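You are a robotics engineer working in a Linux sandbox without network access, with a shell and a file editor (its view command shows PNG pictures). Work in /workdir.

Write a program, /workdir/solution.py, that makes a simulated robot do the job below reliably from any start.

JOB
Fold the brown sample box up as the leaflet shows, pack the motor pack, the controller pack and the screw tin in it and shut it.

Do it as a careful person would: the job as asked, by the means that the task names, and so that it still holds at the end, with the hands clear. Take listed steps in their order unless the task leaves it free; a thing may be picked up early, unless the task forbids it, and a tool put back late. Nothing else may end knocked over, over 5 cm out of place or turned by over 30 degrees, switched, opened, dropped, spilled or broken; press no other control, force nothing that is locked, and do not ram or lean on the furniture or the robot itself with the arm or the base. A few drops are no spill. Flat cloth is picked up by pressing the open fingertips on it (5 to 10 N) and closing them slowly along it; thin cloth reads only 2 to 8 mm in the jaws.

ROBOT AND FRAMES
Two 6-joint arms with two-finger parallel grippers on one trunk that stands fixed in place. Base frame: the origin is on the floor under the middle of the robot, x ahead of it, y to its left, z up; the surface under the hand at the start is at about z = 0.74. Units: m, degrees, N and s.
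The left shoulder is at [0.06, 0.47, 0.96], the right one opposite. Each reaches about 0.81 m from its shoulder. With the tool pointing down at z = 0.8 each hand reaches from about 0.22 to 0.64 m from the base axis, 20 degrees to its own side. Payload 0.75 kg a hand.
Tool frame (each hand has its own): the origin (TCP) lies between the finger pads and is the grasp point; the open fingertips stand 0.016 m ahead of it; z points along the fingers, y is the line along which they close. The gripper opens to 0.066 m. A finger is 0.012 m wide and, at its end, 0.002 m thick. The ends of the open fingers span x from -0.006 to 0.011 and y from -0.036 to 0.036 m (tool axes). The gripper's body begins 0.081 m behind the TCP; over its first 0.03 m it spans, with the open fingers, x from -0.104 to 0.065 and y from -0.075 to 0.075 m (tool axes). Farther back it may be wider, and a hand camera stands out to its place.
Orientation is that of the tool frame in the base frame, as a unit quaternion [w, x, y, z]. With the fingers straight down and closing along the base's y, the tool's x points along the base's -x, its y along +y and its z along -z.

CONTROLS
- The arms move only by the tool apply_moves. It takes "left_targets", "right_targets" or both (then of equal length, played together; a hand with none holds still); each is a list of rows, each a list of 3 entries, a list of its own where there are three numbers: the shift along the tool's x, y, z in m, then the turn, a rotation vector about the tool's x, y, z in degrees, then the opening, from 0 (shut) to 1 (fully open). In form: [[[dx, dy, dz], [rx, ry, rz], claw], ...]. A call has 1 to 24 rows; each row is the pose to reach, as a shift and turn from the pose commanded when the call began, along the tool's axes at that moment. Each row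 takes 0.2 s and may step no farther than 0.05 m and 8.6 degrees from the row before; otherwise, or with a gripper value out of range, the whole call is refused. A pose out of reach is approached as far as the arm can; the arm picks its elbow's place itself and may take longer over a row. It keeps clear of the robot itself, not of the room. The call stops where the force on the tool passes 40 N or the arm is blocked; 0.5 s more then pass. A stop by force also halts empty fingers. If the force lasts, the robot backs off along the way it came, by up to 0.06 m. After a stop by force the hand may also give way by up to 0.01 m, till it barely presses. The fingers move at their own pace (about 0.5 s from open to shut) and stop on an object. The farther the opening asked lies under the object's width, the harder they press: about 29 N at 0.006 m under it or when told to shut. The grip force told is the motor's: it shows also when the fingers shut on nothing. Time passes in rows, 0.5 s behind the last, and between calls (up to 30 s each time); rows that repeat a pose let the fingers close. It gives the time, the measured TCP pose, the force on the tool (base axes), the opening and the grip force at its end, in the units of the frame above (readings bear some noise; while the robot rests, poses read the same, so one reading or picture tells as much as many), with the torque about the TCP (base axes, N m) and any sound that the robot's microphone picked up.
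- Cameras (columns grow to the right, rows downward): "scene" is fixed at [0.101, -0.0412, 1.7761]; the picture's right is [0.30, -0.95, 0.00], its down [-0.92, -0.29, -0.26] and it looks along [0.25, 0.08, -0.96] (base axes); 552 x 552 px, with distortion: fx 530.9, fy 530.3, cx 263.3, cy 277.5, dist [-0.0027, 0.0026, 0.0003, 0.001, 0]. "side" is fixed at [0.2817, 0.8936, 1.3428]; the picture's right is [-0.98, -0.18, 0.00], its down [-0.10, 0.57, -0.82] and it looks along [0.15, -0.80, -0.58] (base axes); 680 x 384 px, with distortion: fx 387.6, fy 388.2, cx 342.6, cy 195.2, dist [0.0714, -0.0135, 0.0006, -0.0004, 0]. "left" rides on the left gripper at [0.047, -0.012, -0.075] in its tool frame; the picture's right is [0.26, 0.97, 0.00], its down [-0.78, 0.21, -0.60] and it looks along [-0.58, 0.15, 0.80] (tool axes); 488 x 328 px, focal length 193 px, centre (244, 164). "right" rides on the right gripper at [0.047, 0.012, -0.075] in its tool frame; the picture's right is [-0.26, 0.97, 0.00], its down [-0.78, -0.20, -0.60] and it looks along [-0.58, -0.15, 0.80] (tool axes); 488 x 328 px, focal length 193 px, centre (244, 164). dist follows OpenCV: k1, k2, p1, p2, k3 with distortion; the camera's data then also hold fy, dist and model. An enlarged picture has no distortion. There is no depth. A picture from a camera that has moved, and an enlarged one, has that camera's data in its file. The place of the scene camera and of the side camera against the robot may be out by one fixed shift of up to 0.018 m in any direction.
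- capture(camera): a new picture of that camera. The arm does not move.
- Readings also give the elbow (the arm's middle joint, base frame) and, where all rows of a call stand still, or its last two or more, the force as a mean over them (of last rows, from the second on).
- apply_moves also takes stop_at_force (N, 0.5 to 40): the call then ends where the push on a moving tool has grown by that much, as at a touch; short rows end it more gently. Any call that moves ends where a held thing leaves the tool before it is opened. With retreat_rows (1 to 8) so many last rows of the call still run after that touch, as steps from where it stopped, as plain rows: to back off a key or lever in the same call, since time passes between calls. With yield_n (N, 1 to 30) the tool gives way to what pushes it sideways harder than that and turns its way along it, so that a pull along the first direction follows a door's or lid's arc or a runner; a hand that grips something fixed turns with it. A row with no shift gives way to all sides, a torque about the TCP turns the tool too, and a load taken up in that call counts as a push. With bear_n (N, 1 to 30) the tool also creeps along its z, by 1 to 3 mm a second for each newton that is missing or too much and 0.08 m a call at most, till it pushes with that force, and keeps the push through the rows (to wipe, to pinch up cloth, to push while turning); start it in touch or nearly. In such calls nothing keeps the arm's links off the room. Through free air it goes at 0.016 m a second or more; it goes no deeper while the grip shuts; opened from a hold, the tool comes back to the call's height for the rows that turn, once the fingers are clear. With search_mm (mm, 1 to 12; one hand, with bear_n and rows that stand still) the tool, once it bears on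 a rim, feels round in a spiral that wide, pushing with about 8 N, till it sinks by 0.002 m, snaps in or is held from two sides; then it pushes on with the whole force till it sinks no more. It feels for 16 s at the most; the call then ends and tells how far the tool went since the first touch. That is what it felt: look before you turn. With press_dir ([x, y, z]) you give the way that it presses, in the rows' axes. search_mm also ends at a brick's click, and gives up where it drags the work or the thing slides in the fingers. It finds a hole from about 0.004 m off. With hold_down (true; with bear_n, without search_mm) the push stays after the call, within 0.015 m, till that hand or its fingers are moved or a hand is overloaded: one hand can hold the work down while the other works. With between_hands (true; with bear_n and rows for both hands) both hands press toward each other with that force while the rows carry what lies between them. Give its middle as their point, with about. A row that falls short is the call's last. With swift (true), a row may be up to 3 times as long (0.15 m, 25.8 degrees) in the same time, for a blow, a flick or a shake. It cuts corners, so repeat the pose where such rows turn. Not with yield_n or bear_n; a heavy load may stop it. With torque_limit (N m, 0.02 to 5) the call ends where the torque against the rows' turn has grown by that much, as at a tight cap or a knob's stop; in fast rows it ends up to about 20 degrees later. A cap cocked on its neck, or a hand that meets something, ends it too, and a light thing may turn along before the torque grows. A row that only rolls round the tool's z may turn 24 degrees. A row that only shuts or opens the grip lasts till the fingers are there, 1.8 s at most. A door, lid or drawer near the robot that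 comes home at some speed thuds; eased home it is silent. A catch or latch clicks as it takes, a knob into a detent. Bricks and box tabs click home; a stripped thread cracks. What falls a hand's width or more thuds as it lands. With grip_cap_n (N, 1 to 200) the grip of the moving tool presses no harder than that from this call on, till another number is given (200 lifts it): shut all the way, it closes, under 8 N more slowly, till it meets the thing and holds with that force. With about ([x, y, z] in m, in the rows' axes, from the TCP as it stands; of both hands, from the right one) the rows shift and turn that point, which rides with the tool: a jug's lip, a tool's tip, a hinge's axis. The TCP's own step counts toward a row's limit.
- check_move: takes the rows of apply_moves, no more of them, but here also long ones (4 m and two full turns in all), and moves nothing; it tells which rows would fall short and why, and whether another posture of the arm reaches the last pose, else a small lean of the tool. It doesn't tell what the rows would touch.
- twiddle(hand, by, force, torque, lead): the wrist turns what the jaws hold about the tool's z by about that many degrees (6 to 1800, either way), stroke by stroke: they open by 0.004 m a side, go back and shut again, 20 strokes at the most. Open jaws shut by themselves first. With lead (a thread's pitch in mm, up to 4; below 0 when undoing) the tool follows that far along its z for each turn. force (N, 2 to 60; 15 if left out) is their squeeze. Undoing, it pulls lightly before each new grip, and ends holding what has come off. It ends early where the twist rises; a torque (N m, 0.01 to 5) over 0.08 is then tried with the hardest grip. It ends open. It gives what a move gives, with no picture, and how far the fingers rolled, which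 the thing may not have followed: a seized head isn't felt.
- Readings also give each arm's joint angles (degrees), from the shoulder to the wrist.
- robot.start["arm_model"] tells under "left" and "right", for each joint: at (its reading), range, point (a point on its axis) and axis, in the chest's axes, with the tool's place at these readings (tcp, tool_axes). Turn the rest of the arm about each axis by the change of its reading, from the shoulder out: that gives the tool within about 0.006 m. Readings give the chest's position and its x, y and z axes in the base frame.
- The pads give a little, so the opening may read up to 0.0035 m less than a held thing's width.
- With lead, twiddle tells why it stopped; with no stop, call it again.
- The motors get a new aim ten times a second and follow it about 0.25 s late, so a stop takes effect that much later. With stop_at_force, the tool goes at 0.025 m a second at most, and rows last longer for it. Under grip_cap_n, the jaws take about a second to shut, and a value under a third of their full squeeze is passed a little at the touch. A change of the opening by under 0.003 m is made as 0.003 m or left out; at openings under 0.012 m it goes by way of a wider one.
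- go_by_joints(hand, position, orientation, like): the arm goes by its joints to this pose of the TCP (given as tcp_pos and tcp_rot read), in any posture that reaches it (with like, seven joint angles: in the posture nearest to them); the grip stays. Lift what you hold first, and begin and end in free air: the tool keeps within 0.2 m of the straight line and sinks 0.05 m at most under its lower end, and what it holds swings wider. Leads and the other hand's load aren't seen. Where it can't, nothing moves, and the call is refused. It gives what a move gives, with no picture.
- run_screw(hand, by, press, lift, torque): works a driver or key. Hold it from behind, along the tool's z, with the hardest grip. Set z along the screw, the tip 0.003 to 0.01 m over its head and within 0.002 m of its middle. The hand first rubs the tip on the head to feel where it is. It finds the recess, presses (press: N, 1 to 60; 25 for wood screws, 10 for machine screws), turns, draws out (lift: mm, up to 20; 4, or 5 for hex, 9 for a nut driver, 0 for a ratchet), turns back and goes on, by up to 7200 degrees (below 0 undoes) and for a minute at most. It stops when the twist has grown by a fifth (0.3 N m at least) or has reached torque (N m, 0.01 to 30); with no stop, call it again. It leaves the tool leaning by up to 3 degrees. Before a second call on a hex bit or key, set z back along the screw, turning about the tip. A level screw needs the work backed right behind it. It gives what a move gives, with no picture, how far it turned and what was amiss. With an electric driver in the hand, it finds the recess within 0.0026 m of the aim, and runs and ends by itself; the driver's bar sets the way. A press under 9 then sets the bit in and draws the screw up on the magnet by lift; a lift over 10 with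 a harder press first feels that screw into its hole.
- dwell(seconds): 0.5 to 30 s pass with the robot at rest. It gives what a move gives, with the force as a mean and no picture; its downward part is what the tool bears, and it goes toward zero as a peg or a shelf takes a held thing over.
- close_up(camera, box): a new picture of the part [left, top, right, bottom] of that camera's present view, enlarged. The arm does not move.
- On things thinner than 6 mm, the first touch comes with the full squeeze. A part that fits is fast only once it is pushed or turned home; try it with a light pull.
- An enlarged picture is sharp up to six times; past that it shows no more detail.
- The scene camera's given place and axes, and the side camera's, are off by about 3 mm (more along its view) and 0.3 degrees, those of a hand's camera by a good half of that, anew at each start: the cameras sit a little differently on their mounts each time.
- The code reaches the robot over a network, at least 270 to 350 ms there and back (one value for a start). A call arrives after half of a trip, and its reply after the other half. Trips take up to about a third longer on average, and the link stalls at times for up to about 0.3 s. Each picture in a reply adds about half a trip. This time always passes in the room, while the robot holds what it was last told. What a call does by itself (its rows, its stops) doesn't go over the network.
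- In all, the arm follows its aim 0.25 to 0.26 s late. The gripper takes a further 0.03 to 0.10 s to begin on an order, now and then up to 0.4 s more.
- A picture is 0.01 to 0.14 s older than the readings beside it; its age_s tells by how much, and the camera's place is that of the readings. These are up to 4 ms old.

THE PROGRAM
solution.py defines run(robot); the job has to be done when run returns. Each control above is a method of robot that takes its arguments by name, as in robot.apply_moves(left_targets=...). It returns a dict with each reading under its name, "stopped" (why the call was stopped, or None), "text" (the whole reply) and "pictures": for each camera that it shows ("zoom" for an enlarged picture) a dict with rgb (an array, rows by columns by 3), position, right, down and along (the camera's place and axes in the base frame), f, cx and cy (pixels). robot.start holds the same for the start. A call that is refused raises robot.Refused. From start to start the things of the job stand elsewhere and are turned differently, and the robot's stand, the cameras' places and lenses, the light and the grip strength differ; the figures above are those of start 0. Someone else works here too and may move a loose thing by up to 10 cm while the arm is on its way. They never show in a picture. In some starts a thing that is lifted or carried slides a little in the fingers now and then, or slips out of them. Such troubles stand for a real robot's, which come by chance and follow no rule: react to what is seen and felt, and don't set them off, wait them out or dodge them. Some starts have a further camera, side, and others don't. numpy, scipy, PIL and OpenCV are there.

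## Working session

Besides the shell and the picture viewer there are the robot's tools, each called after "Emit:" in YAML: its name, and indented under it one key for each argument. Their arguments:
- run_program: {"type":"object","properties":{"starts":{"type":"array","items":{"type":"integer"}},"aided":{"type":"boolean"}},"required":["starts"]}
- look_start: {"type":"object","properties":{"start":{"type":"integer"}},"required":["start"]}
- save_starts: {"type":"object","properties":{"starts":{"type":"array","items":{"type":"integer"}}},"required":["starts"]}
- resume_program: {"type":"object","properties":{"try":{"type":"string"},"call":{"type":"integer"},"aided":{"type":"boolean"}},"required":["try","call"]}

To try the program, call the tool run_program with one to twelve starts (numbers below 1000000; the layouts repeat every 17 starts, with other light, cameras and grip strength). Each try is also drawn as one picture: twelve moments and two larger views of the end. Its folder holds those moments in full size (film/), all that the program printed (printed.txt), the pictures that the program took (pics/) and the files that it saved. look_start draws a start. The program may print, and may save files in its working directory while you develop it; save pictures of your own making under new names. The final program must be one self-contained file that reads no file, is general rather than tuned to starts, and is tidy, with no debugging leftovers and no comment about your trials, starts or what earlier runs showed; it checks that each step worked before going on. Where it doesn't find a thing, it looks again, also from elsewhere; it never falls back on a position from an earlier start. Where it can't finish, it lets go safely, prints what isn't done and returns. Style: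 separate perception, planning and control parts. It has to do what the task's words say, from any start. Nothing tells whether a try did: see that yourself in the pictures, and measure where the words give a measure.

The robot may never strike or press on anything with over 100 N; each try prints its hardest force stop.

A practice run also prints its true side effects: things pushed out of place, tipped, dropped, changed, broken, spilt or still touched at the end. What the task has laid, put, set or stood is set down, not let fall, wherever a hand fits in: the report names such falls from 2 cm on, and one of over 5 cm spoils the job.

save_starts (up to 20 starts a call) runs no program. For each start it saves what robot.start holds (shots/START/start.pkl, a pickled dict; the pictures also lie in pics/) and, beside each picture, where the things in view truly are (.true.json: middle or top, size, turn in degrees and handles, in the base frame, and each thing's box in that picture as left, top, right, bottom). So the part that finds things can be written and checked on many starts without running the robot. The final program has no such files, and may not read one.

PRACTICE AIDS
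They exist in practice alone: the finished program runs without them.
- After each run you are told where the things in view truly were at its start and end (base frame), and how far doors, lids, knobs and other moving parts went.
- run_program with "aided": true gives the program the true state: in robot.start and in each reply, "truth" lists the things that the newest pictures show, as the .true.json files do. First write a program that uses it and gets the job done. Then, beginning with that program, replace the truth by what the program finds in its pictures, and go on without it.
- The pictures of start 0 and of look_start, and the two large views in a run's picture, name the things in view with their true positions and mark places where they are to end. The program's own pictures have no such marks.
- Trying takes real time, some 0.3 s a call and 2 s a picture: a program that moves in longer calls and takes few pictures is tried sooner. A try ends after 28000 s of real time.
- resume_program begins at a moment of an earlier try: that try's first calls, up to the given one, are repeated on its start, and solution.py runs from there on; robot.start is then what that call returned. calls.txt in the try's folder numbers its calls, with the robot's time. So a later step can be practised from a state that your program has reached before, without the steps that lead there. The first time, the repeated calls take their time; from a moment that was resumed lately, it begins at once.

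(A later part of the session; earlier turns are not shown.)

```bash
cd /workdir && cat src/5_control.py
```

```text
# =============================================================================
# Control
# =============================================================================

PARKS = {"left": way((0.26, 0.6, 1.02), DOWN, FULL), "right": way((0.26, -0.5, 1.02), DOWN, FULL)}
NO_CAP = 200
Row = namedtuple("Row", "position turn joints sense way")


class Arm:
    """One arm: turns true poses and forces into the commands that its soft joints need."""

    STIFFNESS = np.radians([120, 220, 140, 80, 80, 20])
    FRICTION = vec(0.25, 0.15, 0.4, 0.1, 0.14, 0.3)
    FRICTION_PER_LOAD = vec(0, 0.055, 0, 0, 0, 0)
    DROOP_PER_LOAD = vec(0, 0.115, 0.115, 0, 0, 0)

    def __init__(self, start, hand):
        self.linkage = Linkage(start, hand)
        self.misalignment = Misalignment(self.linkage)
        self.joints = self.linkage.from_readings(start[hand + "_joint angles"])
        self.sense = np.zeros(6)
        self.claw, self.push, self.at = FULL, np.zeros(3), TIP
        self.commanded = self.linkage.pose(self.joints)

    def aim(self):
        """The true pose that the arm was last sent to."""
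        return Way(*self.linkage.pose(self.misalignment.true_joints(self.joints)), self.claw, self.push, self.at)

    def lead(self, joints, sense, push, at):
        """How far the command has to be ahead of the joints: for friction, weight and the push."""
        tcp, turn, points, axes = self.linkage.chain(joints)
        load = self.linkage.weight_torques(joints)
        levers = np.cross(axes, (tcp + apply(turn, at))[..., None, :] - points)
        return ((self.FRICTION + self.FRICTION_PER_LOAD * np.abs(load)) * sense
                - self.DROOP_PER_LOAD * load + apply(levers, push) / self.STIFFNESS)

    def rows(self, ways, step, turn_step):
        """Commands that lead through the ways in steps no longer than those given."""
        fine, last = [], self.aim()
        for goal in ways:
            turned = to_rotvec(last.turn.T @ goal.turn)
            count = max(np.linalg.norm(goal.position - last.position) / step, np.linalg.norm(turned) / turn_step,
                        np.linalg.norm(goal.push - last.push) / 4, 1)
            for share in np.linspace(0, 1, int(np.ceil(count - 1e-3)) + 1)[1:]:
                fine.append(Way(last.position + share * (goal.position - last.position),
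                                last.turn @ from_rotvec(share * turned), last.claw + share * (goal.claw - last.claw),
                                last.push + share * (goal.push - last.push), goal.at))
            last = goal
        positions, turns, _, pushes, ats = (np.array(column) for column in zip(*fine))
        true_joints, spare = self.linkage.solve(positions, turns)
        joints = self.misalignment.motor_joints(true_joints)
        moves = np.diff(np.vstack([self.joints, joints]), axis=0)
        if spare.min() < -3.9 or np.abs(moves).max() > 60:
            raise Trouble("a pose is out of the arm's reach")
        senses = [self.sense]
        for move in moves:
            senses.append(np.clip(senses[-1] + move / 0.08, -1, 1))
        senses = np.array(senses[1:])
        commands = self.linkage.pose(joints + self.lead(joints, senses, pushes, ats))
        return self.within_limits([Row(*row) for row in zip(*commands, joints, senses, fine)])

    def within_limits(self, rows):
        result, (position, turn) = [], self.commanded
        for row in rows:
            shift, turned = row.position - position, to_rotvec(turn.T @ row.turn)
            count = int(max(np.linalg.norm(shift) / 0.0495, np.linalg.norm(turned) / 8.5)) + 1
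            result += [row._replace(position=position + shift * k / count, turn=turn @ from_rotvec(turned * k / count))
                       for k in range(1, count + 1)]
            position, turn = row.position, row.turn
        return result

    def targets(self, rows):
        position, turn = self.commanded
        return [[((row.position - position) @ turn).tolist(), to_rotvec(turn.T @ row.turn).tolist(),
                 float(np.clip(row.way.claw / FULL, 0, 1))] for row in rows]

    def sent_to(self, row):
        self.commanded, self.joints, self.sense = (row.position, row.turn), row.joints, row.sense
        self.claw, self.push, self.at = row.way[2:]

    def halted_at(self, joints):
        """After a stop the robot holds the arm where it is, without any push."""
        self.joints, self.sense, self.push = joints, np.zeros(6), np.zeros(3)
        self.commanded = self.linkage.pose(joints + self.lead(joints, self.sense, self.push, self.at))

    def rests_at(self, position, turn):
        """Corrects the belief about the command by where the free arm has come to rest."""
        lead = self.lead(self.joints, self.sense, self.push, self.at)
        expected, expected_turn = self.linkage.pose(self.linkage.solve(*self.commanded)[0] - lead)
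        self.commanded = (self.commanded[0] + 0.8 * (position - expected),
                          from_rotvec(0.8 * to_rotvec(turn @ expected_turn.T)) @ self.commanded[1])


class Rig:
    """Both arms, and the calls to the robot."""

    def __init__(self, robot):
        self.robot, self.readings = robot, robot.start
        self.arms = {hand: Arm(robot.start, hand) for hand in HANDS}
        self.heard = ""

    def call(self, name, **arguments):
        try:
            reply = getattr(self.robot, name)(**arguments)
        except self.robot.Refused as refusal:
            raise Trouble(f"the robot refused a call: {refusal}") from None
        if "left_tcp_pos" in reply:
            self.readings = reply
        self.heard += "".join(line for line in reply["text"].splitlines() if line.startswith("heard"))
        dev_call(self, name, reply)  # DEV
        return reply

    def read_pose(self, hand):
        w, x, y, z = self.readings[hand + "_tcp_rot"]
        return vec(*self.readings[hand + "_tcp_pos"]), Rotation.from_quat([x, y, z, w]).as_matrix()

    def read_joints(self, hand):
        return self.arms[hand].linkage.from_readings(self.readings[hand + "_joint angles"])

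    def opening(self, hand):
        return self.readings[hand + "_opening"]

    def true_point(self, hand, at):
        """Where a point of the tool truly is."""
        arm, joints, (position, turn) = self.arms[hand], self.read_joints(hand), self.read_pose(hand)
        read, read_turn = arm.linkage.pose(joints)
        true, true_turn = arm.linkage.pose(arm.misalignment.true_joints(joints))
        return position + true - read + true_turn @ read_turn.T @ turn @ at

    def borne(self, hand):
        """How hard the hand presses down, by the robot's rough reading."""
        return self.readings[hand + "_wrist_force"][2]

    def lag(self, hand):
        """From where the hand was sent to where it is."""
        aim = self.arms[hand].aim()
        return self.true_point(hand, aim.at) - aim.position - aim.turn @ aim.at

    def move(self, legs, step=0.025, turn_step=6, hold=0, cap=None, carrying=False):
        """Moves one hand or both along ways. Returns False if what is carried gets away.

        The robot also stops when card springs out of the jaws; the move then goes on.
        """
        rows = {hand: self.arms[hand].rows(ways, step, turn_step) for hand, ways in legs.items()}
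        count = max(map(len, rows.values())) + hold
        rows = {hand: own + own[-1:] * (count - len(own)) for hand, own in rows.items()}
        options = {"grip_cap_n": cap} if cap else {}
        for first in range(0, count, 24):
            parts = {hand: own[first:first + 24] for hand, own in rows.items()}
            targets = {hand + "_targets": self.arms[hand].targets(part) for hand, part in parts.items()}
            stopped = self.call("apply_moves", **targets, **options)["stopped"]
            told_row = re.search(r"row (\d+)", stopped or "")
            reached = int(told_row.group(1)) if told_row else 24
            for hand, part in parts.items():
                self.arms[hand].sent_to(part[:reached][-1])
            dev_moved(self, parts, stopped)  # DEV
            if stopped:
                rest = {hand: [arm.aim()] for hand, arm in self.arms.items() if arm.push.any()}
                rest |= {hand: [row.way for row in own[min(first + reached, count - 1):]] for hand, own in rows.items()}
                for hand, arm in self.arms.items():
                    arm.halted_at(self.read_joints(hand))
                if "held thing" not in stopped:
                    raise Trouble(f"a move was {stopped}")
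                return not carrying and self.move(rest, step, turn_step)
        return True

    def settle(self, hand):
        self.arms[hand].rests_at(*self.read_pose(hand))

    def jump(self, hand, goal):
        """Goes by the joints, after which the arm's posture and command are known for sure."""
        arm = self.arms[hand]
        joints = arm.misalignment.motor_joints(arm.linkage.solve(goal.position, goal.turn)[0])
        position, turn = arm.linkage.pose(joints)
        x, y, z, w = Rotation.from_matrix(turn).as_quat().tolist()
        self.call("go_by_joints", hand=hand, position=position.tolist(), orientation=[w, x, y, z],
                  like=arm.linkage.to_readings(joints))
        arm.sent_to(Row(position, turn, joints, np.zeros(6), raised(goal, 0, claw=arm.claw)))

    def travel(self, hand, goal, clearance):
        """Goes through free air to above the goal, and down to it."""
        arm = self.arms[hand]
        start, above = (raised(w, max(0, TABLE + 0.1 - w.position[2])) for w in (arm.aim(), goal))
        route = plan_route(arm.linkage, start, above, clearance)
        self.move({hand: route}, step=0.045, turn_step=8, cap=NO_CAP)
        if np.abs(self.read_joints(hand) - arm.joints).max() > 20:
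            self.jump(hand, above)
        self.settle(hand)
        if above.position[2] > goal.position[2] + 0.002:
            self.move({hand: [goal]})
            self.settle(hand)

    def withdraw(self, hand):
        """Lets go of whatever the hand bears on or holds, and lifts it clear."""
        aim = self.arms[hand].aim()
        if aim.position[2] < TABLE + 0.2:
            loose = raised(aim, 0, claw=min(FULL, self.opening(hand) + 0.016))
            self.move({hand: [loose] * 3 + [raised(loose, max(0.04, TABLE + 0.11 - aim.position[2]))]}, step=0.015)


class Eyes:
    """Takes pictures and gives them their cameras' true places."""

    def __init__(self, rig):
        self.rig = rig
        self.scene_data = rig.robot.start["pictures"]["scene"]
        self.scene_error = np.zeros(6)
        self.whites = {}

    def take(self, camera, box=None):
        if box is None:
            data = self.rig.call("capture", camera=camera)["pictures"][camera]
        else:
            data = self.rig.call("close_up", camera=camera, box=box)["pictures"]["zoom"]
        return Picture(data, self.whites.get(camera))

    def scene(self):
        picture = self.take("scene")
        self.whites.setdefault("scene", picture.white)
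        return picture.moved(self.scene_error)

    def close_up(self, points, margin=0.03):
        """The part of the scene camera's view that holds the points."""
        whole = Picture(self.scene_data, np.ones(3)).moved(self.scene_error)
        pixels, border = whole.project(points), margin / whole.pixel_size(points).mean()
        half = min(np.ptp(pixels, axis=0).max() / 2 + border, whole.size.min() / 2)
        middle = np.clip((pixels.min(0) + pixels.max(0)) / 2, half, whole.size - half)
        return self.take("scene", np.r_[middle - half, middle + half].tolist()).moved(self.scene_error)

    def from_hand(self, hand):
        picture = self.take(hand)
        error = self.rig.arms[hand].misalignment.camera_error(self.rig.read_joints(hand), picture.position)
        return picture.moved(error)


class Folder:
    """Folds up a panel that lies on the table, with one hand astride its crease."""

    def __init__(self, job, path):
        self.job, self.rig, self.path, self.hand = job, job.rig, path, path.hand
        self.foot = self.roll = 0

    def move(self, ways, **options):
        return self.rig.move({self.hand: placed(self.job.box, ways)}, **options)

    def way(self, roll, gap, **more):
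        return self.path.way(self.foot, roll, gap, **more)

    def inset_for(self, angle):
        """How far inside the crease to stand, so that the outer finger just clears the panel."""
        if angle < 6:
            return self.path.first_inset
        return min(0.026, FULL - self.path.length * cos(angle) - 0.006)

    def true_foot(self):
        point = self.rig.true_point(self.hand, fingertip(-self.path.flip, self.rig.opening(self.hand)))
        return ((self.job.box.to_own(point) - self.path.hinge) @ self.path.frame)[0]

    def hover(self, angle):
        self.foot = -self.inset_for(angle)
        self.job.travel(self.hand, placed(self.job.box, [self.way(0, FULL, lift=0.008)])[0])

    def stand(self, inset, roll, force):
        """Sets the fingertips down. Returns the push at which they bear with about that force."""
        self.foot, self.roll = -inset, roll
        self.move([self.way(roll, FULL, lift=0.005)], step=0.012)
        self.move([self.way(roll, FULL), self.way(roll, FULL, press=14)], step=0.004)
        press = np.clip(14 + (force - self.rig.borne(self.hand)) / 1.3, 12, 27)
        self.move([self.way(roll, FULL, press=press)])
        return press

    def release(self):
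        """Opens and rolls back, with the inner fingertip staying on its spot."""
        gap, before = self.rig.opening(self.hand), self.true_foot()
        count = max(3, int((FULL - gap) / 0.0045))
        self.move([self.way(self.roll, gap, press=9)]
                  + [self.way(self.roll * (1 - k / count), min(FULL, gap + max(0.004, (FULL - gap) * (k + 1) / count)),
                              press=9) for k in range(count)] + [self.way(0, FULL, press=9)], turn_step=6.5)
        self.foot += self.true_foot() - before
        self.move([self.way(0, FULL), self.way(0, FULL, lift=0.004)], step=0.004)

    def lift(self):
        """Pinches the flat panel by its edge and rolls it up. Returns the angle to expect."""
        inset, length = self.path.first_inset, self.path.length
        press = self.stand(inset, -2, 29)
        claw = inset + length - 0.014
        self.move([self.way(-2, inset + length - 0.001, claw=claw, press=press)], hold=5, cap=8)
        gap = self.rig.opening(self.hand)
        arc = self.path.lift_arc(gap + 0.0005 - length) if gap > claw + 0.003 else []
        if arc:
            self.move([self.way(roll, gap, claw=claw, press=press) for roll in (-2.7, -3.3, -3.3)]
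                      + [self.way(roll, width, claw=claw, press=press, pull=6)
                         for roll, width, _ in [(-3.1, gap, 0)] + arc], turn_step=3.2)
            self.roll, self.foot = arc[-1][0], self.true_foot()
        held = bool(arc) and self.rig.opening(self.hand) > claw + 0.002
        self.release()
        return springs_back_to(arc[-1][2]) if held else 0

    def turn(self, angle, goal):
        """Bends the raised panel on toward the goal. Returns the angle to expect."""
        inset = self.inset_for(max(angle, 6))
        press = self.stand(inset, 0, 26)
        arc = self.path.turn_arc(inset, angle)
        self.roll, gap, reached = arc[-1]
        steep = reached - self.roll >= 50
        claw = gap - (0.003 if steep else 0.009)
        self.move([self.way(roll, width, claw=claw, press=press, pull=pull)
                   for roll, width, pull in [(0, arc[0][1], 0)] * 4 + [(*point[:2], 3) for point in arc]],
                  turn_step=4, cap=6)
        if steep:
            arc, reached = self.path.overfold_arc(inset, reached, self.roll, claw, goal)
            self.roll = arc[-1][0]
            self.move([self.way(roll, width, claw=arc[-1][1] - 0.003 if k >= len(arc) - 2 else width,
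                                press=press, pull=3) for k, (roll, width) in enumerate(arc)],
                      turn_step=5, hold=4, cap=16)
        self.release()
        return springs_back_to(reached)

    def flatten(self):
        """Lays a standing panel right over, so that it springs back to the upright only."""
        press = self.stand(self.path.length + 0.01, 22, 26)
        self.move([self.way(22, gap, press=press, pull=3) for gap in np.linspace(0.0625, 0.028, 9)]
                  + [self.way(roll, 0.028, press=press) for roll in np.linspace(22, 5, 6)], hold=2, cap=20)
        self.move([self.way(22, 0.028, press=9)], turn_step=5)
        self.move([self.way(22, gap, press=9) for gap in np.linspace(0.033, FULL, 7)]
                  + [self.way(22, FULL), self.way(22, FULL, lift=0.004)])
        return 93
```

Emit:
run_program:
  starts: [0,1,2,3,4,5,6,7,8,9,10,11]
  aided: true

```text
start 0: the program ran to its end; ended at 988 s after 451 calls; force stops 0; side effects: none; picture: runs/063_start0/film.png
truly, at the start (base frame, m): brown sample box middle [0.382, 0.159, 0.741], turned 25.0 degrees; motor pack middle [0.466, -0.169, 0.751], turned -46.0 degrees; brown sample box inside top [0.381, 0.16, 0.743], turned 25.0 degrees; controller pack middle [0.306, -0.26, 0.75], turned -6.0 degrees; screw tin middle [0.634, -0.077, 0.75], turned 50.0 degrees; brown sample box left front ear middle [0.32, 0.017, 0.741], turned to -0.0 degrees (shut 90.0, open 0.0); brown sample box left side middle [0.276, 0.11, 0.741], turned to 0.0 degrees (shut 90.0, open 0.0); brown sample box front wall middle [0.424, 0.067, 0.741], turned to -0.0 degrees (shut 90.0, open 0.0); brown sample box wall top middle [0.436, 0.041, 0.741], turned to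 -0.0 degrees (shut 90.0, open 0.0); brown sample box inner wall middle [0.448, 0.016, 0.741], turned to -0.0 degrees (shut 90.0, open 0.0); brown sample box left back ear middle [0.234, 0.201, 0.741], turned to 0.0 degrees (shut 90.0, open 0.0); brown sample box back wall middle [0.339, 0.25, 0.741], turned to -0.0 degrees (shut 90.0, open 0.0); brown sample box right front ear middle [0.53, 0.114, 0.741], turned to -0.0 degrees (shut 90.0, open 0.0); brown sample box right side middle [0.487, 0.207, 0.741], turned to 0.0 degrees (shut 90.0, open 0.0); brown sample box right back ear middle [0.445, 0.299, 0.741], turned to 0.0 degrees (shut 90.0, open 0.0); brown sample box left lid wing middle [0.202, 0.296, 0.741], turned to 0.0 degrees (shut 90.0, open 0.0)
truly, at the end (base frame, m): brown sample box middle [0.378, -0.033, 0.741], turned 1.0 degrees; motor pack middle [0.34, -0.011, 0.754], turned 2.0 degrees; brown sample box inside top [0.378, -0.032, 0.743], turned 1.0 degrees; controller pack middle [0.418, -0.024, 0.753], turned -88.0 degrees; screw tin middle [0.347, -0.063, 0.753], turned 83.0 degrees
truly, parts that move: brown sample box left front ear turns from 90 (shut) to 0 (open) degrees: -0 at the start, -11.4 to 143.8 on the way, 89.6 at the end; brown sample box left side turns from 90 (shut) to 0 (open) degrees: 0 at the start, 0 to 140.2 on the way, 90.6 at the end; brown sample box front wall turns from 90 (shut) to 0 (open) degrees: -0 at the start, -0.6 to 90.6 on the way, 89.4 at the end; brown sample box wall top turns from 90 (shut) to 0 (open) degrees: -0 at the start, -0.1 to 96.4 on the way, 89.7 at the end; brown sample box inner wall turns from 90 (shut) to 0 (open) degrees: -0 at the start, -0 to 108.6 on the way, 89.5 at the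 end; brown sample box left back ear turns from 90 (shut) to 0 (open) degrees: 0 at the start, -11.3 to 172 on the way, 92.5 at the end; brown sample box back wall turns from 90 (shut) to 0 (open) degrees: -0 at the start, -0.6 to 90.6 on the way, 76.9 at the end; brown sample box right front ear turns from 90 (shut) to 0 (open) degrees: -0 at the start, -0.8 to 149.5 on the way, 89.6 at the end
lid, attempt 1: dev abort flap
lid, attempt 2: the box is not to be seen as it should be
lid, attempt 3: the box is not to be seen as it should be
lid, attempt 4: the box is not to be seen as it should be
Stopped: 4 attempts have failed. Not done: lid.
END 10 FW=89 WT=90 IW=90 BW=77 lid=51 flap=73 FS=91 FFE=90 FBE=92 fw_=96 NS=91 NFE=90 NBE=92 nw_=95 clock 983 real 2008 cpu 20

start 1: the program ran to its end; ended at 883 s after 392 calls; force stops 0; side effects: none; picture: runs/063_start1/film.png
truly, at the start (base frame, m): brown sample box middle [0.325, 0.171, 0.741], turned 3.0 degrees; motor pack middle [0.288, -0.169, 0.751], turned 172.0 degrees; brown sample box inside top [0.325, 0.173, 0.743], turned 3.0 degrees; controller pack middle [0.613, -0.116, 0.75], turned 64.0 degrees; screw tin middle [0.54, 0.054, 0.75], turned -127.0 degrees; brown sample box inner wall middle [0.334, 0.015, 0.741], turned to -0.0 degrees (shut 90.0, open 0.0); brown sample box wall top middle [0.332, 0.042, 0.741], turned to -0.0 degrees (shut 90.0, open 0.0); brown sample box front wall middle [0.331, 0.07, 0.741], turned to -0.0 degrees (shut 90.0, open 0.0); brown sample box back wall middle [0.32, 0.272, 0.741], turned to -0.0 degrees (shut 90.0, open 0.0); brown sample box left front ear middle [0.215, 0.062, 0.741], turned to -0.0 degrees (shut 90.0, open 0.0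); brown sample box right front ear middle [0.447, 0.075, 0.741], turned to -0.0 degrees (shut 90.0, open 0.0); brown sample box right back ear middle [0.436, 0.278, 0.741], turned to 0.0 degrees (shut 90.0, open 0.0); brown sample box right side middle [0.441, 0.177, 0.741], turned to 0.0 degrees (shut 90.0, open 0.0); brown sample box lid middle [0.314, 0.368, 0.741], turned to 0.0 degrees (shut 90.0, open 0.0); brown sample box left back ear middle [0.204, 0.265, 0.741], turned to 0.0 degrees (shut 90.0, open 0.0); brown sample box left side middle [0.209, 0.165, 0.741], turned to 0.0 degrees (shut 90.0, open 0.0)
truly, at the end (base frame, m): brown sample box middle [0.417, -0.089, 0.742], turned -4.0 degrees; motor pack middle [0.24, -0.252, 0.751], turned 171.0 degrees; brown sample box inside top [0.417, -0.087, 0.743], turned -4.0 degrees; controller pack middle [0.613, -0.116, 0.75], turned 64.0 degrees; screw tin middle [0.566, 0.029, 0.75], turned -113.0 degrees; brown sample box inner wall middle [0.407, -0.216, 0.789], turned to 39.8 degrees (shut 90.0, open 0.0); brown sample box wall top middle [0.407, -0.213, 0.763], turned to 25.4 degrees (shut 90.0, open 0.0); brown sample box left front ear middle [0.341, -0.163, 0.773], turned to 77.0 degrees (shut 90.0, open 0.0); brown sample box front wall middle [0.409, -0.188, 0.751], turned to 22.5 degrees (shut 90.0, open 0.0)
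truly, parts that move: brown sample box inner wall turns from 90 (shut) to 0 (open) degrees: -0 at the start, -0 to 107.9 on the way, 39.8 at the end; brown sample box wall top turns from 90 (shut) to 0 (open) degrees: -0 at the start, -0 to 97.5 on the way, 25.4 at the end; brown sample box front wall turns from 90 (shut) to 0 (open) degrees: -0 at the start, -0.1 to 90.5 on the way, 22.5 at the end; brown sample box back wall turns from 90 (shut) to 0 (open) degrees: -0 at the start, -1.4 to 3.4 on the way, -0 at the end; brown sample box left front ear turns from 90 (shut) to 0 (open) degrees: -0 at the start, -9.6 to 147.3 on the way, 77 at the end; brown sample box right front ear turns from 90 (shut) to 0 (open) degrees: -0 at the start, -8.2 to 143.7 on the way, 75.2 at the end; brown sample box right back ear turns from 90 (shut) to 0 (open) degrees: 0 at the start, -8.2 to 143.5 on the way, 74 at the end; brown sample box right side turns from 90 (shut) to 0 (open) degrees: 0 at the start, 0 to 138.7 on the way, 70.5 at the end
front wall, attempt 1: the tabs have not clicked into their slots
front wall, attempt 2: the finger is caught on the front wall
front wall, attempt 3: the finger is caught on the front wall
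front wall, attempt 4: the finger is caught on the front wall
Stopped: 4 attempts have failed. Not done: front wall, ears tucked, near wing, far wing, flap, packing, lid.
END 4 FW=22 WT=25 IW=40 FS=70 FFE=75 FBE=74 fw_=1 NS=75 NFE=77 NBE=69 nw_=1 clock 883 real 1881 cpu 17

start 2: the program ran to its end; ended at 950 s after 448 calls; force stops 0; side effects: none; picture: runs/063_start2/film.png
truly, at the start (base frame, m): brown sample box middle [0.424, 0.049, 0.741], turned -10.0 degrees; motor pack middle [0.551, -0.141, 0.751], turned -167.0 degrees; brown sample box inside top [0.424, 0.05, 0.743], turned -10.0 degrees; controller pack middle [0.385, -0.208, 0.75], turned -7.0 degrees; screw tin middle [0.229, -0.073, 0.75], turned -1.0 degrees; brown sample box left side middle [0.31, 0.068, 0.741], turned to 0.0 degrees (shut 90.0, open 0.0); brown sample box left back ear middle [0.327, 0.168, 0.741], turned to 0.0 degrees (shut 90.0, open 0.0); brown sample box back wall middle [0.441, 0.149, 0.741], turned to -0.0 degrees (shut 90.0, open 0.0); brown sample box left front ear middle [0.293, -0.033, 0.741], turned to -0.0 degrees (shut 90.0, open 0.0); brown sample box left lid wing middle [0.354, 0.264, 0.741], turned to 0.0 degrees (shut 90.0, open 0.0); brown sample box front wall middle [0.407, -0.051, 0.741], turned to -0.0 degrees (shut 90.0, open 0.0); brown sample box lid middle [0.457, 0.243, 0.741], turned to 0.0 degrees (shut 90.0, open 0.0); brown sample box wall top middle [0.402, -0.079, 0.741], turned to -0.0 degrees (shut 90.0, open 0.0); brown sample box right side middle [0.539, 0.029, 0.741], turned to 0.0 degrees (shut 90.0, open 0.0); brown sample box inner wall middle [0.398, -0.106, 0.741], turned to 0.0 degrees (shut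 90.0, open 0.0); brown sample box right back ear middle [0.555, 0.129, 0.741], turned to 0.0 degrees (shut 90.0, open 0.0)
truly, at the end (base frame, m): brown sample box middle [0.414, -0.05, 0.742], turned -8.0 degrees; motor pack middle [0.551, -0.141, 0.751], turned -167.0 degrees; brown sample box inside top [0.415, -0.048, 0.743], turned -8.0 degrees; controller pack middle [0.531, -0.318, 0.75], turned -7.0 degrees; screw tin middle [0.229, -0.073, 0.75], turned -1.0 degrees; brown sample box inner wall middle [0.394, -0.192, 0.778], turned to 25.3 degrees (shut 90.0, open 0.0); brown sample box wall top middle [0.397, -0.176, 0.756], turned to 16.5 degrees (shut 90.0, open 0.0)
truly, parts that move: brown sample box left side turns from 90 (shut) to 0 (open) degrees: 0 at the start, 0 to 139 on the way, 58.6 at the end; brown sample box left back ear turns from 90 (shut) to 0 (open) degrees: 0 at the start, -8.9 to 143 on the way, 72.1 at the end; brown sample box back wall turns from 90 (shut) to 0 (open) degrees: -0 at the start, -1 to 0.4 on the way, -0 at the end; brown sample box left front ear turns from 90 (shut) to 0 (open) degrees: -0 at the start, -8.9 to 144.5 on the way, 73.6 at the end; brown sample box left lid wing turns from 90 (shut) to 0 (open) degrees: 0 at the start, 0 to 0.9 on the way, 0.9 at the end; brown sample box front wall turns from 90 (shut) to 0 (open) degrees: -0 at the start, -0 to 90.5 on the way, 15 at the end; brown sample box lid turns from 90 (shut) to 0 (open) degrees: 0 at the start, 0 to 0.8 on the way, -0 at the end; brown sample box wall top turns from 90 (shut) to 0 (open) degrees: -0 at the start, -0 to 93.8 on the way, 16.5 at the end
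front wall, attempt 1: dev abort roll
front wall, attempt 2: the tabs have not clicked into their slots
front wall, attempt 3: the tabs have not clicked into their slots
front wall, attempt 4: the tabs have not clicked into their slots
Stopped: 4 attempts have failed. Not done: front wall, ears tucked, near wing, far wing, flap, packing, lid.
END 4 FW=15 WT=16 IW=25 FS=65 FFE=77 FBE=77 NS=59 NFE=74 NBE=72 clock 950 real 2064 cpu 18

start 3: the program ran to its end; ended at 965 s after 469 calls; force stops 0; side effects: none; picture: runs/063_start3/film.png
truly, at the start (base frame, m): brown sample box middle [0.449, 0.189, 0.741], turned 6.0 degrees; motor pack middle [0.276, -0.166, 0.751], turned -103.0 degrees; brown sample box inside top [0.449, 0.191, 0.743], turned 6.0 degrees; controller pack middle [0.523, -0.097, 0.75], turned 30.0 degrees; screw tin middle [0.368, -0.153, 0.75], turned -34.0 degrees; brown sample box left side middle [0.333, 0.177, 0.741], turned to 0.0 degrees (shut 90.0, open 0.0); brown sample box left front ear middle [0.344, 0.075, 0.741], turned to -0.0 degrees (shut 90.0, open 0.0); brown sample box front wall middle [0.459, 0.089, 0.741], turned to -0.0 degrees (shut 90.0, open 0.0); brown sample box left back ear middle [0.323, 0.277, 0.741], turned to 0.0 degrees (shut 90.0, open 0.0); brown sample box wall top middle [0.462, 0.061, 0.741], turned to -0.0 degrees (shut 90.0, open 0.0); brown sample box inner wall middle [0.465, 0.034, 0.741], turned to -0.0 degrees (shut 90.0, open 0.0); brown sample box back wall middle [0.438, 0.29, 0.741], turned to -0.0 degrees (shut 90.0, open 0.0); brown sample box left lid wing middle [0.323, 0.378, 0.741], turned to 0.0 degrees (shut 90.0, open 0.0); brown sample box right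 side middle [0.564, 0.202, 0.741], turned to 0.0 degrees (shut 90.0, open 0.0); brown sample box right front ear middle [0.575, 0.1, 0.741], turned to -0.0 degrees (shut 90.0, open 0.0); brown sample box lid middle [0.428, 0.386, 0.741], turned to 0.0 degrees (shut 90.0, open 0.0)
truly, at the end (base frame, m): brown sample box middle [0.378, -0.029, 0.741], turned 3.0 degrees; motor pack middle [0.342, -0.003, 0.754], turned -87.0 degrees; brown sample box inside top [0.378, -0.027, 0.743], turned 3.0 degrees; controller pack middle [0.413, -0.011, 0.753], turned 95.0 degrees; screw tin middle [0.349, -0.062, 0.753], turned -32.0 degrees
truly, parts that move: brown sample box left side turns from 90 (shut) to 0 (open) degrees: 0 at the start, 0 to 136.6 on the way, 90.4 at the end; brown sample box left front ear turns from 90 (shut) to 0 (open) degrees: -0 at the start, -5.4 to 145.3 on the way, 89.6 at the end; brown sample box front wall turns from 90 (shut) to 0 (open) degrees: -0 at the start, -0 to 90.5 on the way, 89.4 at the end; brown sample box left back ear turns from 90 (shut) to 0 (open) degrees: 0 at the start, -5.4 to 172 on the way, 92 at the end; brown sample box wall top turns from 90 (shut) to 0 (open) degrees: -0 at the start, -0 to 97.4 on the way, 92 at the end; brown sample box inner wall turns from 90 (shut) to 0 (open) degrees: -0 at the start, -0 to 109.1 on the way, 87.2 at the end; brown sample box back wall turns from 90 (shut) to 0 (open) degrees: -0 at the start, -0.2 to 21.5 on the way, 6.5 at the end; brown sample box left lid wing turns from 90 (shut) to 0 (open) degrees: 0 at the start, 0 to 172 on the way, 94.9 at the end
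The box is folded, packed and shut.
END 11 FW=89 WT=92 IW=87 BW=6 lid=-2 flap=70 FS=92 FFE=90 FBE=92 fw_=95 NS=90 NFE=90 NBE=92 nw_=95 clock 965 real 1934 cpu 20

start 4: the program ran to its end; ended at 1108 s after 494 calls; force stops 4, the hardest at 48 N; side effects: none; picture: runs/063_start4/film.png
truly, at the start (base frame, m): brown sample box middle [0.37, 0.271, 0.741], turned 29.0 degrees; motor pack middle [0.489, -0.022, 0.751], turned -13.0 degrees; brown sample box inside top [0.369, 0.273, 0.743], turned 29.0 degrees; controller pack middle [0.274, -0.028, 0.75], turned -138.0 degrees; screw tin middle [0.519, 0.089, 0.75], turned -34.0 degrees; brown sample box left front ear middle [0.318, 0.125, 0.741], turned to -0.0 degrees (shut 90.0, open 0.0); brown sample box inner wall middle [0.445, 0.134, 0.741], turned to -0.0 degrees (shut 90.0, open 0.0); brown sample box right side middle [0.472, 0.327, 0.741], turned to 0.0 degrees (shut 90.0, open 0.0); brown sample box back wall middle [0.321, 0.36, 0.741], turned to -0.0 degrees (shut 90.0, open 0.0); brown sample box right back ear middle [0.423, 0.415, 0.741], turned to 0.0 degrees (shut 90.0, open 0.0); brown sample box wall top middle [0.432, 0.158, 0.741], turned to -0.0 degrees (shut 90.0, open 0.0); brown sample box front wall middle [0.419, 0.182, 0.741], turned to -0.0 degrees (shut 90.0, open 0.0); brown sample box right front ear middle [0.521, 0.237, 0.741], turned to -0.0 degrees (shut 90.0, open 0.0); brown sample box left side middle [0.268, 0.215, 0.741], turned to 0.0 degrees (shut 90.0, open 0.0); brown sample box lid middle [0.275, 0.444, 0.741], turned to -0.0 degrees (shut 90.0, open 0.0); brown sample box left back ear middle [0.22, 0.304, 0.741], turned to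 0.0 degrees (shut 90.0, open 0.0)
truly, at the end (base frame, m): brown sample box middle [0.367, -0.033, 0.741], turned -2.0 degrees; motor pack middle [0.329, -0.007, 0.754], turned -1.0 degrees; brown sample box inside top [0.367, -0.031, 0.743], turned -2.0 degrees; controller pack middle [0.412, -0.016, 0.753], turned -90.0 degrees; screw tin middle [0.34, -0.06, 0.753], turned -47.0 degrees
truly, parts that move: brown sample box left front ear turns from 90 (shut) to 0 (open) degrees: -0 at the start, -6.4 to 145.5 on the way, 89.6 at the end; brown sample box inner wall turns from 90 (shut) to 0 (open) degrees: -0 at the start, -0 to 109.5 on the way, 91.1 at the end; brown sample box right side turns from 90 (shut) to 0 (open) degrees: 0 at the start, 0 to 142 on the way, 89.8 at the end; brown sample box back wall turns from 90 (shut) to 0 (open) degrees: -0 at the start, -2.3 to 0.2 on the way, 0 at the end; brown sample box right back ear turns from 90 (shut) to 0 (open) degrees: 0 at the start, -15 to 172 on the way, 92.1 at the end; brown sample box wall top turns from 90 (shut) to 0 (open) degrees: -0 at the start, -0 to 97.2 on the way, 88.1 at the end; brown sample box front wall turns from 90 (shut) to 0 (open) degrees: -0 at the start, -0.1 to 90.5 on the way, 89.4 at the end; brown sample box right front ear turns from 90 (shut) to 0 (open) degrees: -0 at the start, -15 to 145.6 on the way, 89.6 at the end
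lid, attempt 1: a move was stopped in row 5 (left hand): the force on the tool passed its limit at 48 N (the readings are from after the stop); the co
lid, attempt 2: a move was stopped in row 5 (left hand): the force on the tool passed its limit at 40 N (the readings are from after the stop); the co
lid, attempt 3: a move was stopped in row 5 (left hand): the force on the tool passed its limit at 45 N (the readings are from after the stop); the co
lid, attempt 4: a move was stopped in row 6 (left hand): the force on the tool passed its limit at 47 N (the readings are from after the stop); the co
Stopped: 4 attempts have failed. Not done: lid.
END 10 FW=89 WT=88 IW=91 flap=34 FS=90 FFE=90 FBE=92 fw_=96 NS=89 NFE=90 NBE=92 nw_=96 clock 1108 real 2210 cpu 20

start 5: the program ran to its end; ended at 1005 s after 491 calls; force stops 0; side effects: none; picture: runs/063_start5/film.png
truly, at the start (base frame, m): brown sample box middle [0.353, 0.166, 0.741], turned -17.0 degrees; motor pack middle [0.37, -0.113, 0.751], turned 161.0 degrees; brown sample box inside top [0.354, 0.168, 0.743], turned -17.0 degrees; controller pack middle [0.258, -0.218, 0.75], turned -52.0 degrees; screw tin middle [0.476, -0.113, 0.75], turned -93.0 degrees; brown sample box right front ear middle [0.435, 0.035, 0.741], turned to -0.0 degrees (shut 90.0, open 0.0); brown sample box inner wall middle [0.308, 0.016, 0.741], turned to -0.0 degrees (shut 90.0, open 0.0); brown sample box wall top middle [0.316, 0.043, 0.741], turned to -0.0 degrees (shut 90.0, open 0.0); brown sample box front wall middle [0.324, 0.069, 0.741], turned to -0.0 degrees (shut 90.0, open 0.0); brown sample box left side middle [0.242, 0.2, 0.741], turned to 0.0 degrees (shut 90.0, open 0.0); brown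 sample box left front ear middle [0.213, 0.101, 0.741], turned to -0.0 degrees (shut 90.0, open 0.0); brown sample box right side middle [0.465, 0.133, 0.741], turned to 0.0 degrees (shut 90.0, open 0.0); brown sample box back wall middle [0.382, 0.263, 0.741], turned to -0.0 degrees (shut 90.0, open 0.0); brown sample box left back ear middle [0.271, 0.296, 0.741], turned to 0.0 degrees (shut 90.0, open 0.0); brown sample box right back ear middle [0.493, 0.23, 0.741], turned to 0.0 degrees (shut 90.0, open 0.0); leaflet middle [0.624, 0.213, 0.873], turned -98.0 degrees
truly, at the end (base frame, m): brown sample box middle [0.364, -0.019, 0.741], turned 6.0 degrees; motor pack middle [0.323, 0.003, 0.754], turned -175.0 degrees; brown sample box inside top [0.363, -0.018, 0.743], turned 6.0 degrees; controller pack middle [0.4, -0.002, 0.753], turned -84.0 degrees; screw tin middle [0.336, -0.054, 0.753], turned -90.0 degrees
truly, parts that move: brown sample box right front ear turns from 90 (shut) to 0 (open) degrees: -0 at the start, -11.6 to 147.7 on the way, 89.6 at the end; brown sample box inner wall turns from 90 (shut) to 0 (open) degrees: -0 at the start, -0 to 108.4 on the way, 88 at the end; brown sample box wall top turns from 90 (shut) to 0 (open) degrees: -0 at the start, -0 to 96.1 on the way, 91.2 at the end; brown sample box front wall turns from 90 (shut) to 0 (open) degrees: -0 at the start, -0.1 to 90.5 on the way, 89.4 at the end; brown sample box left side turns from 90 (shut) to 0 (open) degrees: 0 at the start, 0 to 138.7 on the way, 89.5 at the end; brown sample box left front ear turns from 90 (shut) to 0 (open) degrees: -0 at the start, -8.4 to 144.1 on the way, 89.6 at the end; brown sample box right side turns from 90 (shut) to 0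 (open) degrees: 0 at the start, 0 to 140.3 on the way, 91.4 at the end; brown sample box back wall turns from 90 (shut) to 0 (open) degrees: -0 at the start, -0.5 to 90.6 on the way, 87.4 at the end
The box is folded, packed and shut.
END 11 FW=89 WT=91 IW=88 BW=87 lid=92 flap=87 FS=91 FFE=90 FBE=90 fw_=96 NS=90 NFE=90 NBE=89 nw_=95 clock 1005 real 2096 cpu 21

start 6: the program ran to its end; ended at 963 s after 471 calls; force stops 0; side effects: none; picture: runs/063_start6/film.png
truly, at the start (base frame, m): brown sample box middle [0.338, 0.165, 0.741], turned -9.0 degrees; motor pack middle [0.486, -0.167, 0.751], turned -137.0 degrees; brown sample box inside top [0.338, 0.167, 0.743], turned -9.0 degrees; controller pack middle [0.268, -0.088, 0.75], turned -41.0 degrees; screw tin middle [0.357, -0.111, 0.75], turned -11.0 degrees; brown sample box back wall middle [0.354, 0.265, 0.741], turned to -0.0 degrees (shut 90.0, open 0.0); brown sample box right side middle [0.453, 0.147, 0.741], turned to 0.0 degrees (shut 90.0, open 0.0); brown sample box inner wall middle [0.314, 0.011, 0.741], turned to 0.0 degrees (shut 90.0, open 0.0); brown sample box right back ear middle [0.468, 0.247, 0.741], turned to 0.0 degrees (shut 90.0, open 0.0); brown sample box wall top middle [0.318, 0.038, 0.741], turned to -0.0 degrees (shut 90.0, open 0.0); brown sample box front wall middle [0.323, 0.065, 0.741], turned to -0.0 degrees (shut 90.0, open 0.0); brown sample box left side middle [0.223, 0.183, 0.741], turned to 0.0 degrees (shut 90.0, open 0.0); brown sample box right front ear middle [0.437, 0.046, 0.741], turned to -0.0 degrees (shut 90.0, open 0.0); brown sample box left back ear middle [0.239, 0.283, 0.741], turned to 0.0 degrees (shut 90.0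, open 0.0); brown sample box lid middle [0.368, 0.36, 0.741], turned to 0.0 degrees (shut 90.0, open 0.0); brown sample box right lid wing middle [0.473, 0.347, 0.741], turned to 0.0 degrees (shut 90.0, open 0.0)
truly, at the end (base frame, m): brown sample box middle [0.391, -0.047, 0.741], turned 2.0 degrees; motor pack middle [0.349, -0.025, 0.754], turned -177.0 degrees; brown sample box inside top [0.391, -0.046, 0.743], turned 2.0 degrees; controller pack middle [0.427, -0.036, 0.753], turned -86.0 degrees; screw tin middle [0.361, -0.082, 0.753], turned -8.0 degrees
truly, parts that move: brown sample box back wall turns from 90 (shut) to 0 (open) degrees: -0 at the start, -0.2 to 90.6 on the way, 84.5 at the end; brown sample box right side turns from 90 (shut) to 0 (open) degrees: 0 at the start, 0 to 138.5 on the way, 91.4 at the end; brown sample box inner wall turns from 90 (shut) to 0 (open) degrees: 0 at the start, 0 to 109.3 on the way, 89.2 at the end; brown sample box right back ear turns from 90 (shut) to 0 (open) degrees: 0 at the start, -6.7 to 172 on the way, 89.5 at the end; brown sample box wall top turns from 90 (shut) to 0 (open) degrees: -0 at the start, -0.1 to 96.2 on the way, 90 at the end; brown sample box front wall turns from 90 (shut) to 0 (open) degrees: -0 at the start, -0.1 to 90.6 on the way, 89.4 at the end; brown sample box left side turns from 90 (shut) to 0 (open) degrees: 0 at the start, 0 to 139.9 on the way, 89.4 at the end; brown sample box right front ear turns from 90 (shut) to 0 (open) degrees: -0 at the start, -6.7 to 145 on the way, 89.6 at the end
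lid, attempt 1: the lid is not down with its flap inside
lid, attempt 2: the box is not to be seen as it should be
lid, attempt 3: the box is not to be seen as it should be
lid, attempt 4: the box is not to be seen as it should be
Stopped: 4 attempts have failed. Not done: lid.
END 10 FW=89 WT=90 IW=89 BW=84 lid=50 flap=67 FS=91 FFE=90 FBE=90 fw_=94 NS=89 NFE=90 NBE=89 nw_=95 clock 958 real 1999 cpu 21

start 7: the program ran to its end; ended at 969 s after 447 calls; force stops 0; side effects: none; picture: runs/063_start7/film.png
truly, at the start (base frame, m): brown sample box middle [0.392, 0.152, 0.741], turned -21.0 degrees; motor pack middle [0.365, -0.085, 0.751], turned -7.0 degrees; brown sample box inside top [0.393, 0.153, 0.743], turned -21.0 degrees; controller pack middle [0.314, -0.202, 0.75], turned -84.0 degrees; screw tin middle [0.468, -0.184, 0.75], turned 43.0 degrees; brown sample box left side middle [0.284, 0.193, 0.741], turned to 0.0 degrees (shut 90.0, open 0.0); brown sample box left front ear middle [0.247, 0.098, 0.741], turned to -0.0 degrees (shut 90.0, open 0.0); brown sample box front wall middle [0.356, 0.057, 0.741], turned to -0.0 degrees (shut 90.0, open 0.0); brown sample box wall top middle [0.346, 0.031, 0.741], turned to -0.0 degrees (shut 90.0, open 0.0); brown sample box inner wall middle [0.336, 0.006, 0.741], turned to -0.0 degrees (shut 90.0, open 0.0); brown sample box left back ear middle [0.32, 0.287, 0.741], turned to 0.0 degrees (shut 90.0, open 0.0); brown sample box back wall middle [0.428, 0.246, 0.741], turned to -0.0 degrees (shut 90.0, open 0.0); brown sample box right side middle [0.501, 0.11, 0.741], turned to 0.0 degrees (shut 90.0, open 0.0); brown sample box right front ear middle [0.464, 0.015,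 0.741], turned to -0.0 degrees (shut 90.0, open 0.0); brown sample box right back ear middle [0.536, 0.205, 0.741], turned to 0.0 degrees (shut 90.0, open 0.0); brown sample box left lid wing middle [0.365, 0.377, 0.741], turned to 0.0 degrees (shut 90.0, open 0.0)
truly, at the end (base frame, m): brown sample box middle [0.431, -0.042, 0.742], turned -4.0 degrees; motor pack middle [0.608, -0.319, 0.751], turned -8.0 degrees; brown sample box inside top [0.431, -0.04, 0.743], turned -4.0 degrees; controller pack middle [0.289, -0.315, 0.75], turned -84.0 degrees; screw tin middle [0.516, -0.302, 0.75], turned 43.0 degrees; brown sample box inner wall middle [0.421, -0.186, 0.776], turned to 25.7 degrees (shut 90.0, open 0.0)
truly, parts that move: brown sample box left side turns from 90 (shut) to 0 (open) degrees: 0 at the start, 0 to 138.1 on the way, 58.4 at the end; brown sample box left front ear turns from 90 (shut) to 0 (open) degrees: -0 at the start, -7.2 to 147.2 on the way, 73.2 at the end; brown sample box front wall turns from 90 (shut) to 0 (open) degrees: -0 at the start, -0 to 90.5 on the way, 14.8 at the end; brown sample box wall top turns from 90 (shut) to 0 (open) degrees: -0 at the start, -0 to 94.4 on the way, 11.8 at the end; brown sample box inner wall turns from 90 (shut) to 0 (open) degrees: -0 at the start, -0 to 61.2 on the way, 25.7 at the end; brown sample box left back ear turns from 90 (shut) to 0 (open) degrees: 0 at the start, -7.2 to 147.6 on the way, 74.1 at the end; brown sample box back wall turns from 90 (shut) to 0 (open) degrees: -0 at the start, -2.4 to 0.4 on the way, -0 at the end; brown sample box right side turns from 90 (shut) to 0 (open) degrees: 0 at the start, 0 to 136.8 on the way, 64 at the end
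front wall, attempt 1: dev abort roll
front wall, attempt 2: the tabs have not clicked into their slots
front wall, attempt 3: the tabs have not clicked into their slots
front wall, attempt 4: the tabs have not clicked into their slots
Stopped: 4 attempts have failed. Not done: front wall, ears tucked, near wing, far wing, flap, packing, lid.
END 4 FW=15 WT=12 IW=26 FS=64 FFE=76 FBE=75 NS=58 NFE=73 NBE=74 clock 969 real 2120 cpu 17

start 8: the program ran to its end; ended at 1101 s after 506 calls; force stops 1, the hardest at 40 N; side effects: none; picture: runs/063_start8/film.png
truly, at the start (base frame, m): brown sample box middle [0.352, 0.165, 0.741], turned 9.0 degrees; motor pack middle [0.347, -0.057, 0.751], turned -176.0 degrees; brown sample box inside top [0.352, 0.167, 0.743], turned 9.0 degrees; controller pack middle [0.206, -0.045, 0.75], turned -88.0 degrees; screw tin middle [0.555, -0.002, 0.75], turned -38.0 degrees; leaflet middle [0.612, 0.355, 0.873], turned -89.0 degrees; brown sample box inner wall middle [0.378, 0.011, 0.741], turned to -0.0 degrees (shut 90.0, open 0.0); brown sample box wall top middle [0.373, 0.038, 0.741], turned to -0.0 degrees (shut 90.0, open 0.0); brown sample box left front ear middle [0.254, 0.045, 0.741], turned to -0.0 degrees (shut 90.0, open 0.0); brown sample box front wall middle [0.369, 0.065, 0.741], turned to -0.0 degrees (shut 90.0, open 0.0); brown sample box right lid wing middle [0.424, 0.38, 0.741], turned to 0.0 degrees (shut 90.0, open 0.0); brown sample box right back ear middle [0.45, 0.283, 0.741], turned to 0.0 degrees (shut 90.0, open 0.0); brown sample box lid middle [0.32, 0.36, 0.741], turned to 0.0 degrees (shut 90.0, open 0.0); brown sample box back wall middle [0.336, 0.265, 0.741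], turned to -0.0 degrees (shut 90.0, open 0.0); brown sample box right front ear middle [0.483, 0.083, 0.741], turned to -0.0 degrees (shut 90.0, open 0.0); brown sample box right side middle [0.467, 0.184, 0.741], turned to 0.0 degrees (shut 90.0, open 0.0)
truly, at the end (base frame, m): brown sample box middle [0.367, -0.049, 0.741], turned 8.0 degrees; motor pack middle [0.325, -0.03, 0.754], turned -172.0 degrees; brown sample box inside top [0.367, -0.048, 0.743], turned 8.0 degrees; controller pack middle [0.405, -0.032, 0.753], turned -82.0 degrees; screw tin middle [0.335, -0.082, 0.753], turned -28.0 degrees
truly, parts that move: brown sample box inner wall turns from 90 (shut) to 0 (open) degrees: -0 at the start, -0 to 109.4 on the way, 86.8 at the end; brown sample box wall top turns from 90 (shut) to 0 (open) degrees: -0 at the start, -0 to 97.3 on the way, 92.4 at the end; brown sample box left front ear turns from 90 (shut) to 0 (open) degrees: -0 at the start, -6.8 to 146.6 on the way, 89.6 at the end; brown sample box front wall turns from 90 (shut) to 0 (open) degrees: -0 at the start, -0.1 to 90.5 on the way, 89.4 at the end; brown sample box right lid wing turns from 90 (shut) to 0 (open) degrees: 0 at the start, 0 to 172 on the way, 95.7 at the end; brown sample box right back ear turns from 90 (shut) to 0 (open) degrees: 0 at the start, -7.9 to 147.3 on the way, 89.4 at the end; brown sample box lid turns from 90 (shut) to 0 (open) degrees: 0 at the start, -0.1 to 93 on the way, 93 at the end; brown sample box back wall turns from 90 (shut) to 0 (open) degrees: -0 at the start, -0.9 to 90.6 on the way, 87.5 at the end
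near side, attempt 1: a move was stopped in row 5 (left hand): the force on the tool passed its limit at 40 N (the readings are from after the stop); 
The box is folded, packed and shut.
END 11 FW=89 WT=92 IW=87 BW=88 lid=93 flap=87 FS=90 FFE=90 FBE=89 fw_=96 NS=90 NFE=90 NBE=89 nw_=95 clock 1101 real 2165 cpu 29

start 9: the program ran to its end; ended at 865 s after 390 calls; force stops 0; side effects: none; picture: runs/063_start9/film.png
truly, at the start (base frame, m): brown sample box middle [0.343, 0.16, 0.741], turned 4.0 degrees; motor pack middle [0.355, -0.247, 0.751], turned -122.0 degrees; brown sample box inside top [0.343, 0.162, 0.743], turned 4.0 degrees; controller pack middle [0.528, -0.241, 0.75], turned -77.0 degrees; screw tin middle [0.385, -0.089, 0.75], turned -9.0 degrees; brown sample box left front ear middle [0.235, 0.049, 0.741], turned to -0.0 degrees (shut 90.0, open 0.0); brown sample box left side middle [0.227, 0.151, 0.741], turned to 0.0 degrees (shut 90.0, open 0.0); brown sample box front wall middle [0.35, 0.059, 0.741], turned to -0.0 degrees (shut 90.0, open 0.0); brown sample box wall top middle [0.352, 0.031, 0.741], turned to -0.0 degrees (shut 90.0, open 0.0); brown sample box inner wall middle [0.354, 0.004, 0.741], turned to -0.0 degrees (shut 90.0, open 0.0); brown sample box left back ear middle [0.22, 0.252, 0.741], turned to 0.0 degrees (shut 90.0, open 0.0); brown sample box back wall middle [0.335, 0.261, 0.741], turned to -0.0 degrees (shut 90.0, open 0.0); brown sample box right front ear middle [0.466, 0.066, 0.741], turned to -0.0 degrees (shut 90.0, open 0.0); brown sample box right side middle [0.459, 0.168, 0.741], turned to 0.0 degrees (shut 90.0, open 0.0); brown sample box right back ear middle [0.451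, 0.269, 0.741], turned to 0.0 degrees (shut 90.0, open 0.0); brown sample box left lid wing middle [0.222, 0.352, 0.741], turned to 0.0 degrees (shut 90.0, open 0.0)
truly, at the end (base frame, m): brown sample box middle [0.436, -0.038, 0.742], turned -6.0 degrees; motor pack middle [0.491, -0.328, 0.751], turned -122.0 degrees; brown sample box inside top [0.436, -0.036, 0.743], turned -6.0 degrees; controller pack middle [0.528, -0.241, 0.75], turned -77.0 degrees; screw tin middle [0.301, -0.306, 0.75], turned -10.0 degrees; brown sample box inner wall middle [0.422, -0.182, 0.777], turned to 23.2 degrees (shut 90.0, open 0.0)
truly, parts that move: brown sample box left front ear turns from 90 (shut) to 0 (open) degrees: -0 at the start, -19.7 to 144 on the way, 63.2 at the end; brown sample box left side turns from 90 (shut) to 0 (open) degrees: 0 at the start, 0 to 143.8 on the way, 61.2 at the end; brown sample box front wall turns from 90 (shut) to 0 (open) degrees: -0 at the start, -0 to 90.5 on the way, 14.4 at the end; brown sample box wall top turns from 90 (shut) to 0 (open) degrees: -0 at the start, -0.1 to 97.2 on the way, 15.9 at the end; brown sample box inner wall turns from 90 (shut) to 0 (open) degrees: -0 at the start, -0 to 55.8 on the way, 23.2 at the end; brown sample box left back ear turns from 90 (shut) to 0 (open) degrees: 0 at the start, -19.7 to 143.4 on the way, 74.3 at the end; brown sample box back wall turns from 90 (shut) to 0 (open) degrees: -0 at the start, -1.3 to 0.4 on the way, -0 at the end; brown sample box right front ear turns from 90 (shut) to 0 (open) degrees: -0 at the start, -2.7 to 145.3 on the way, 77.1 at the end
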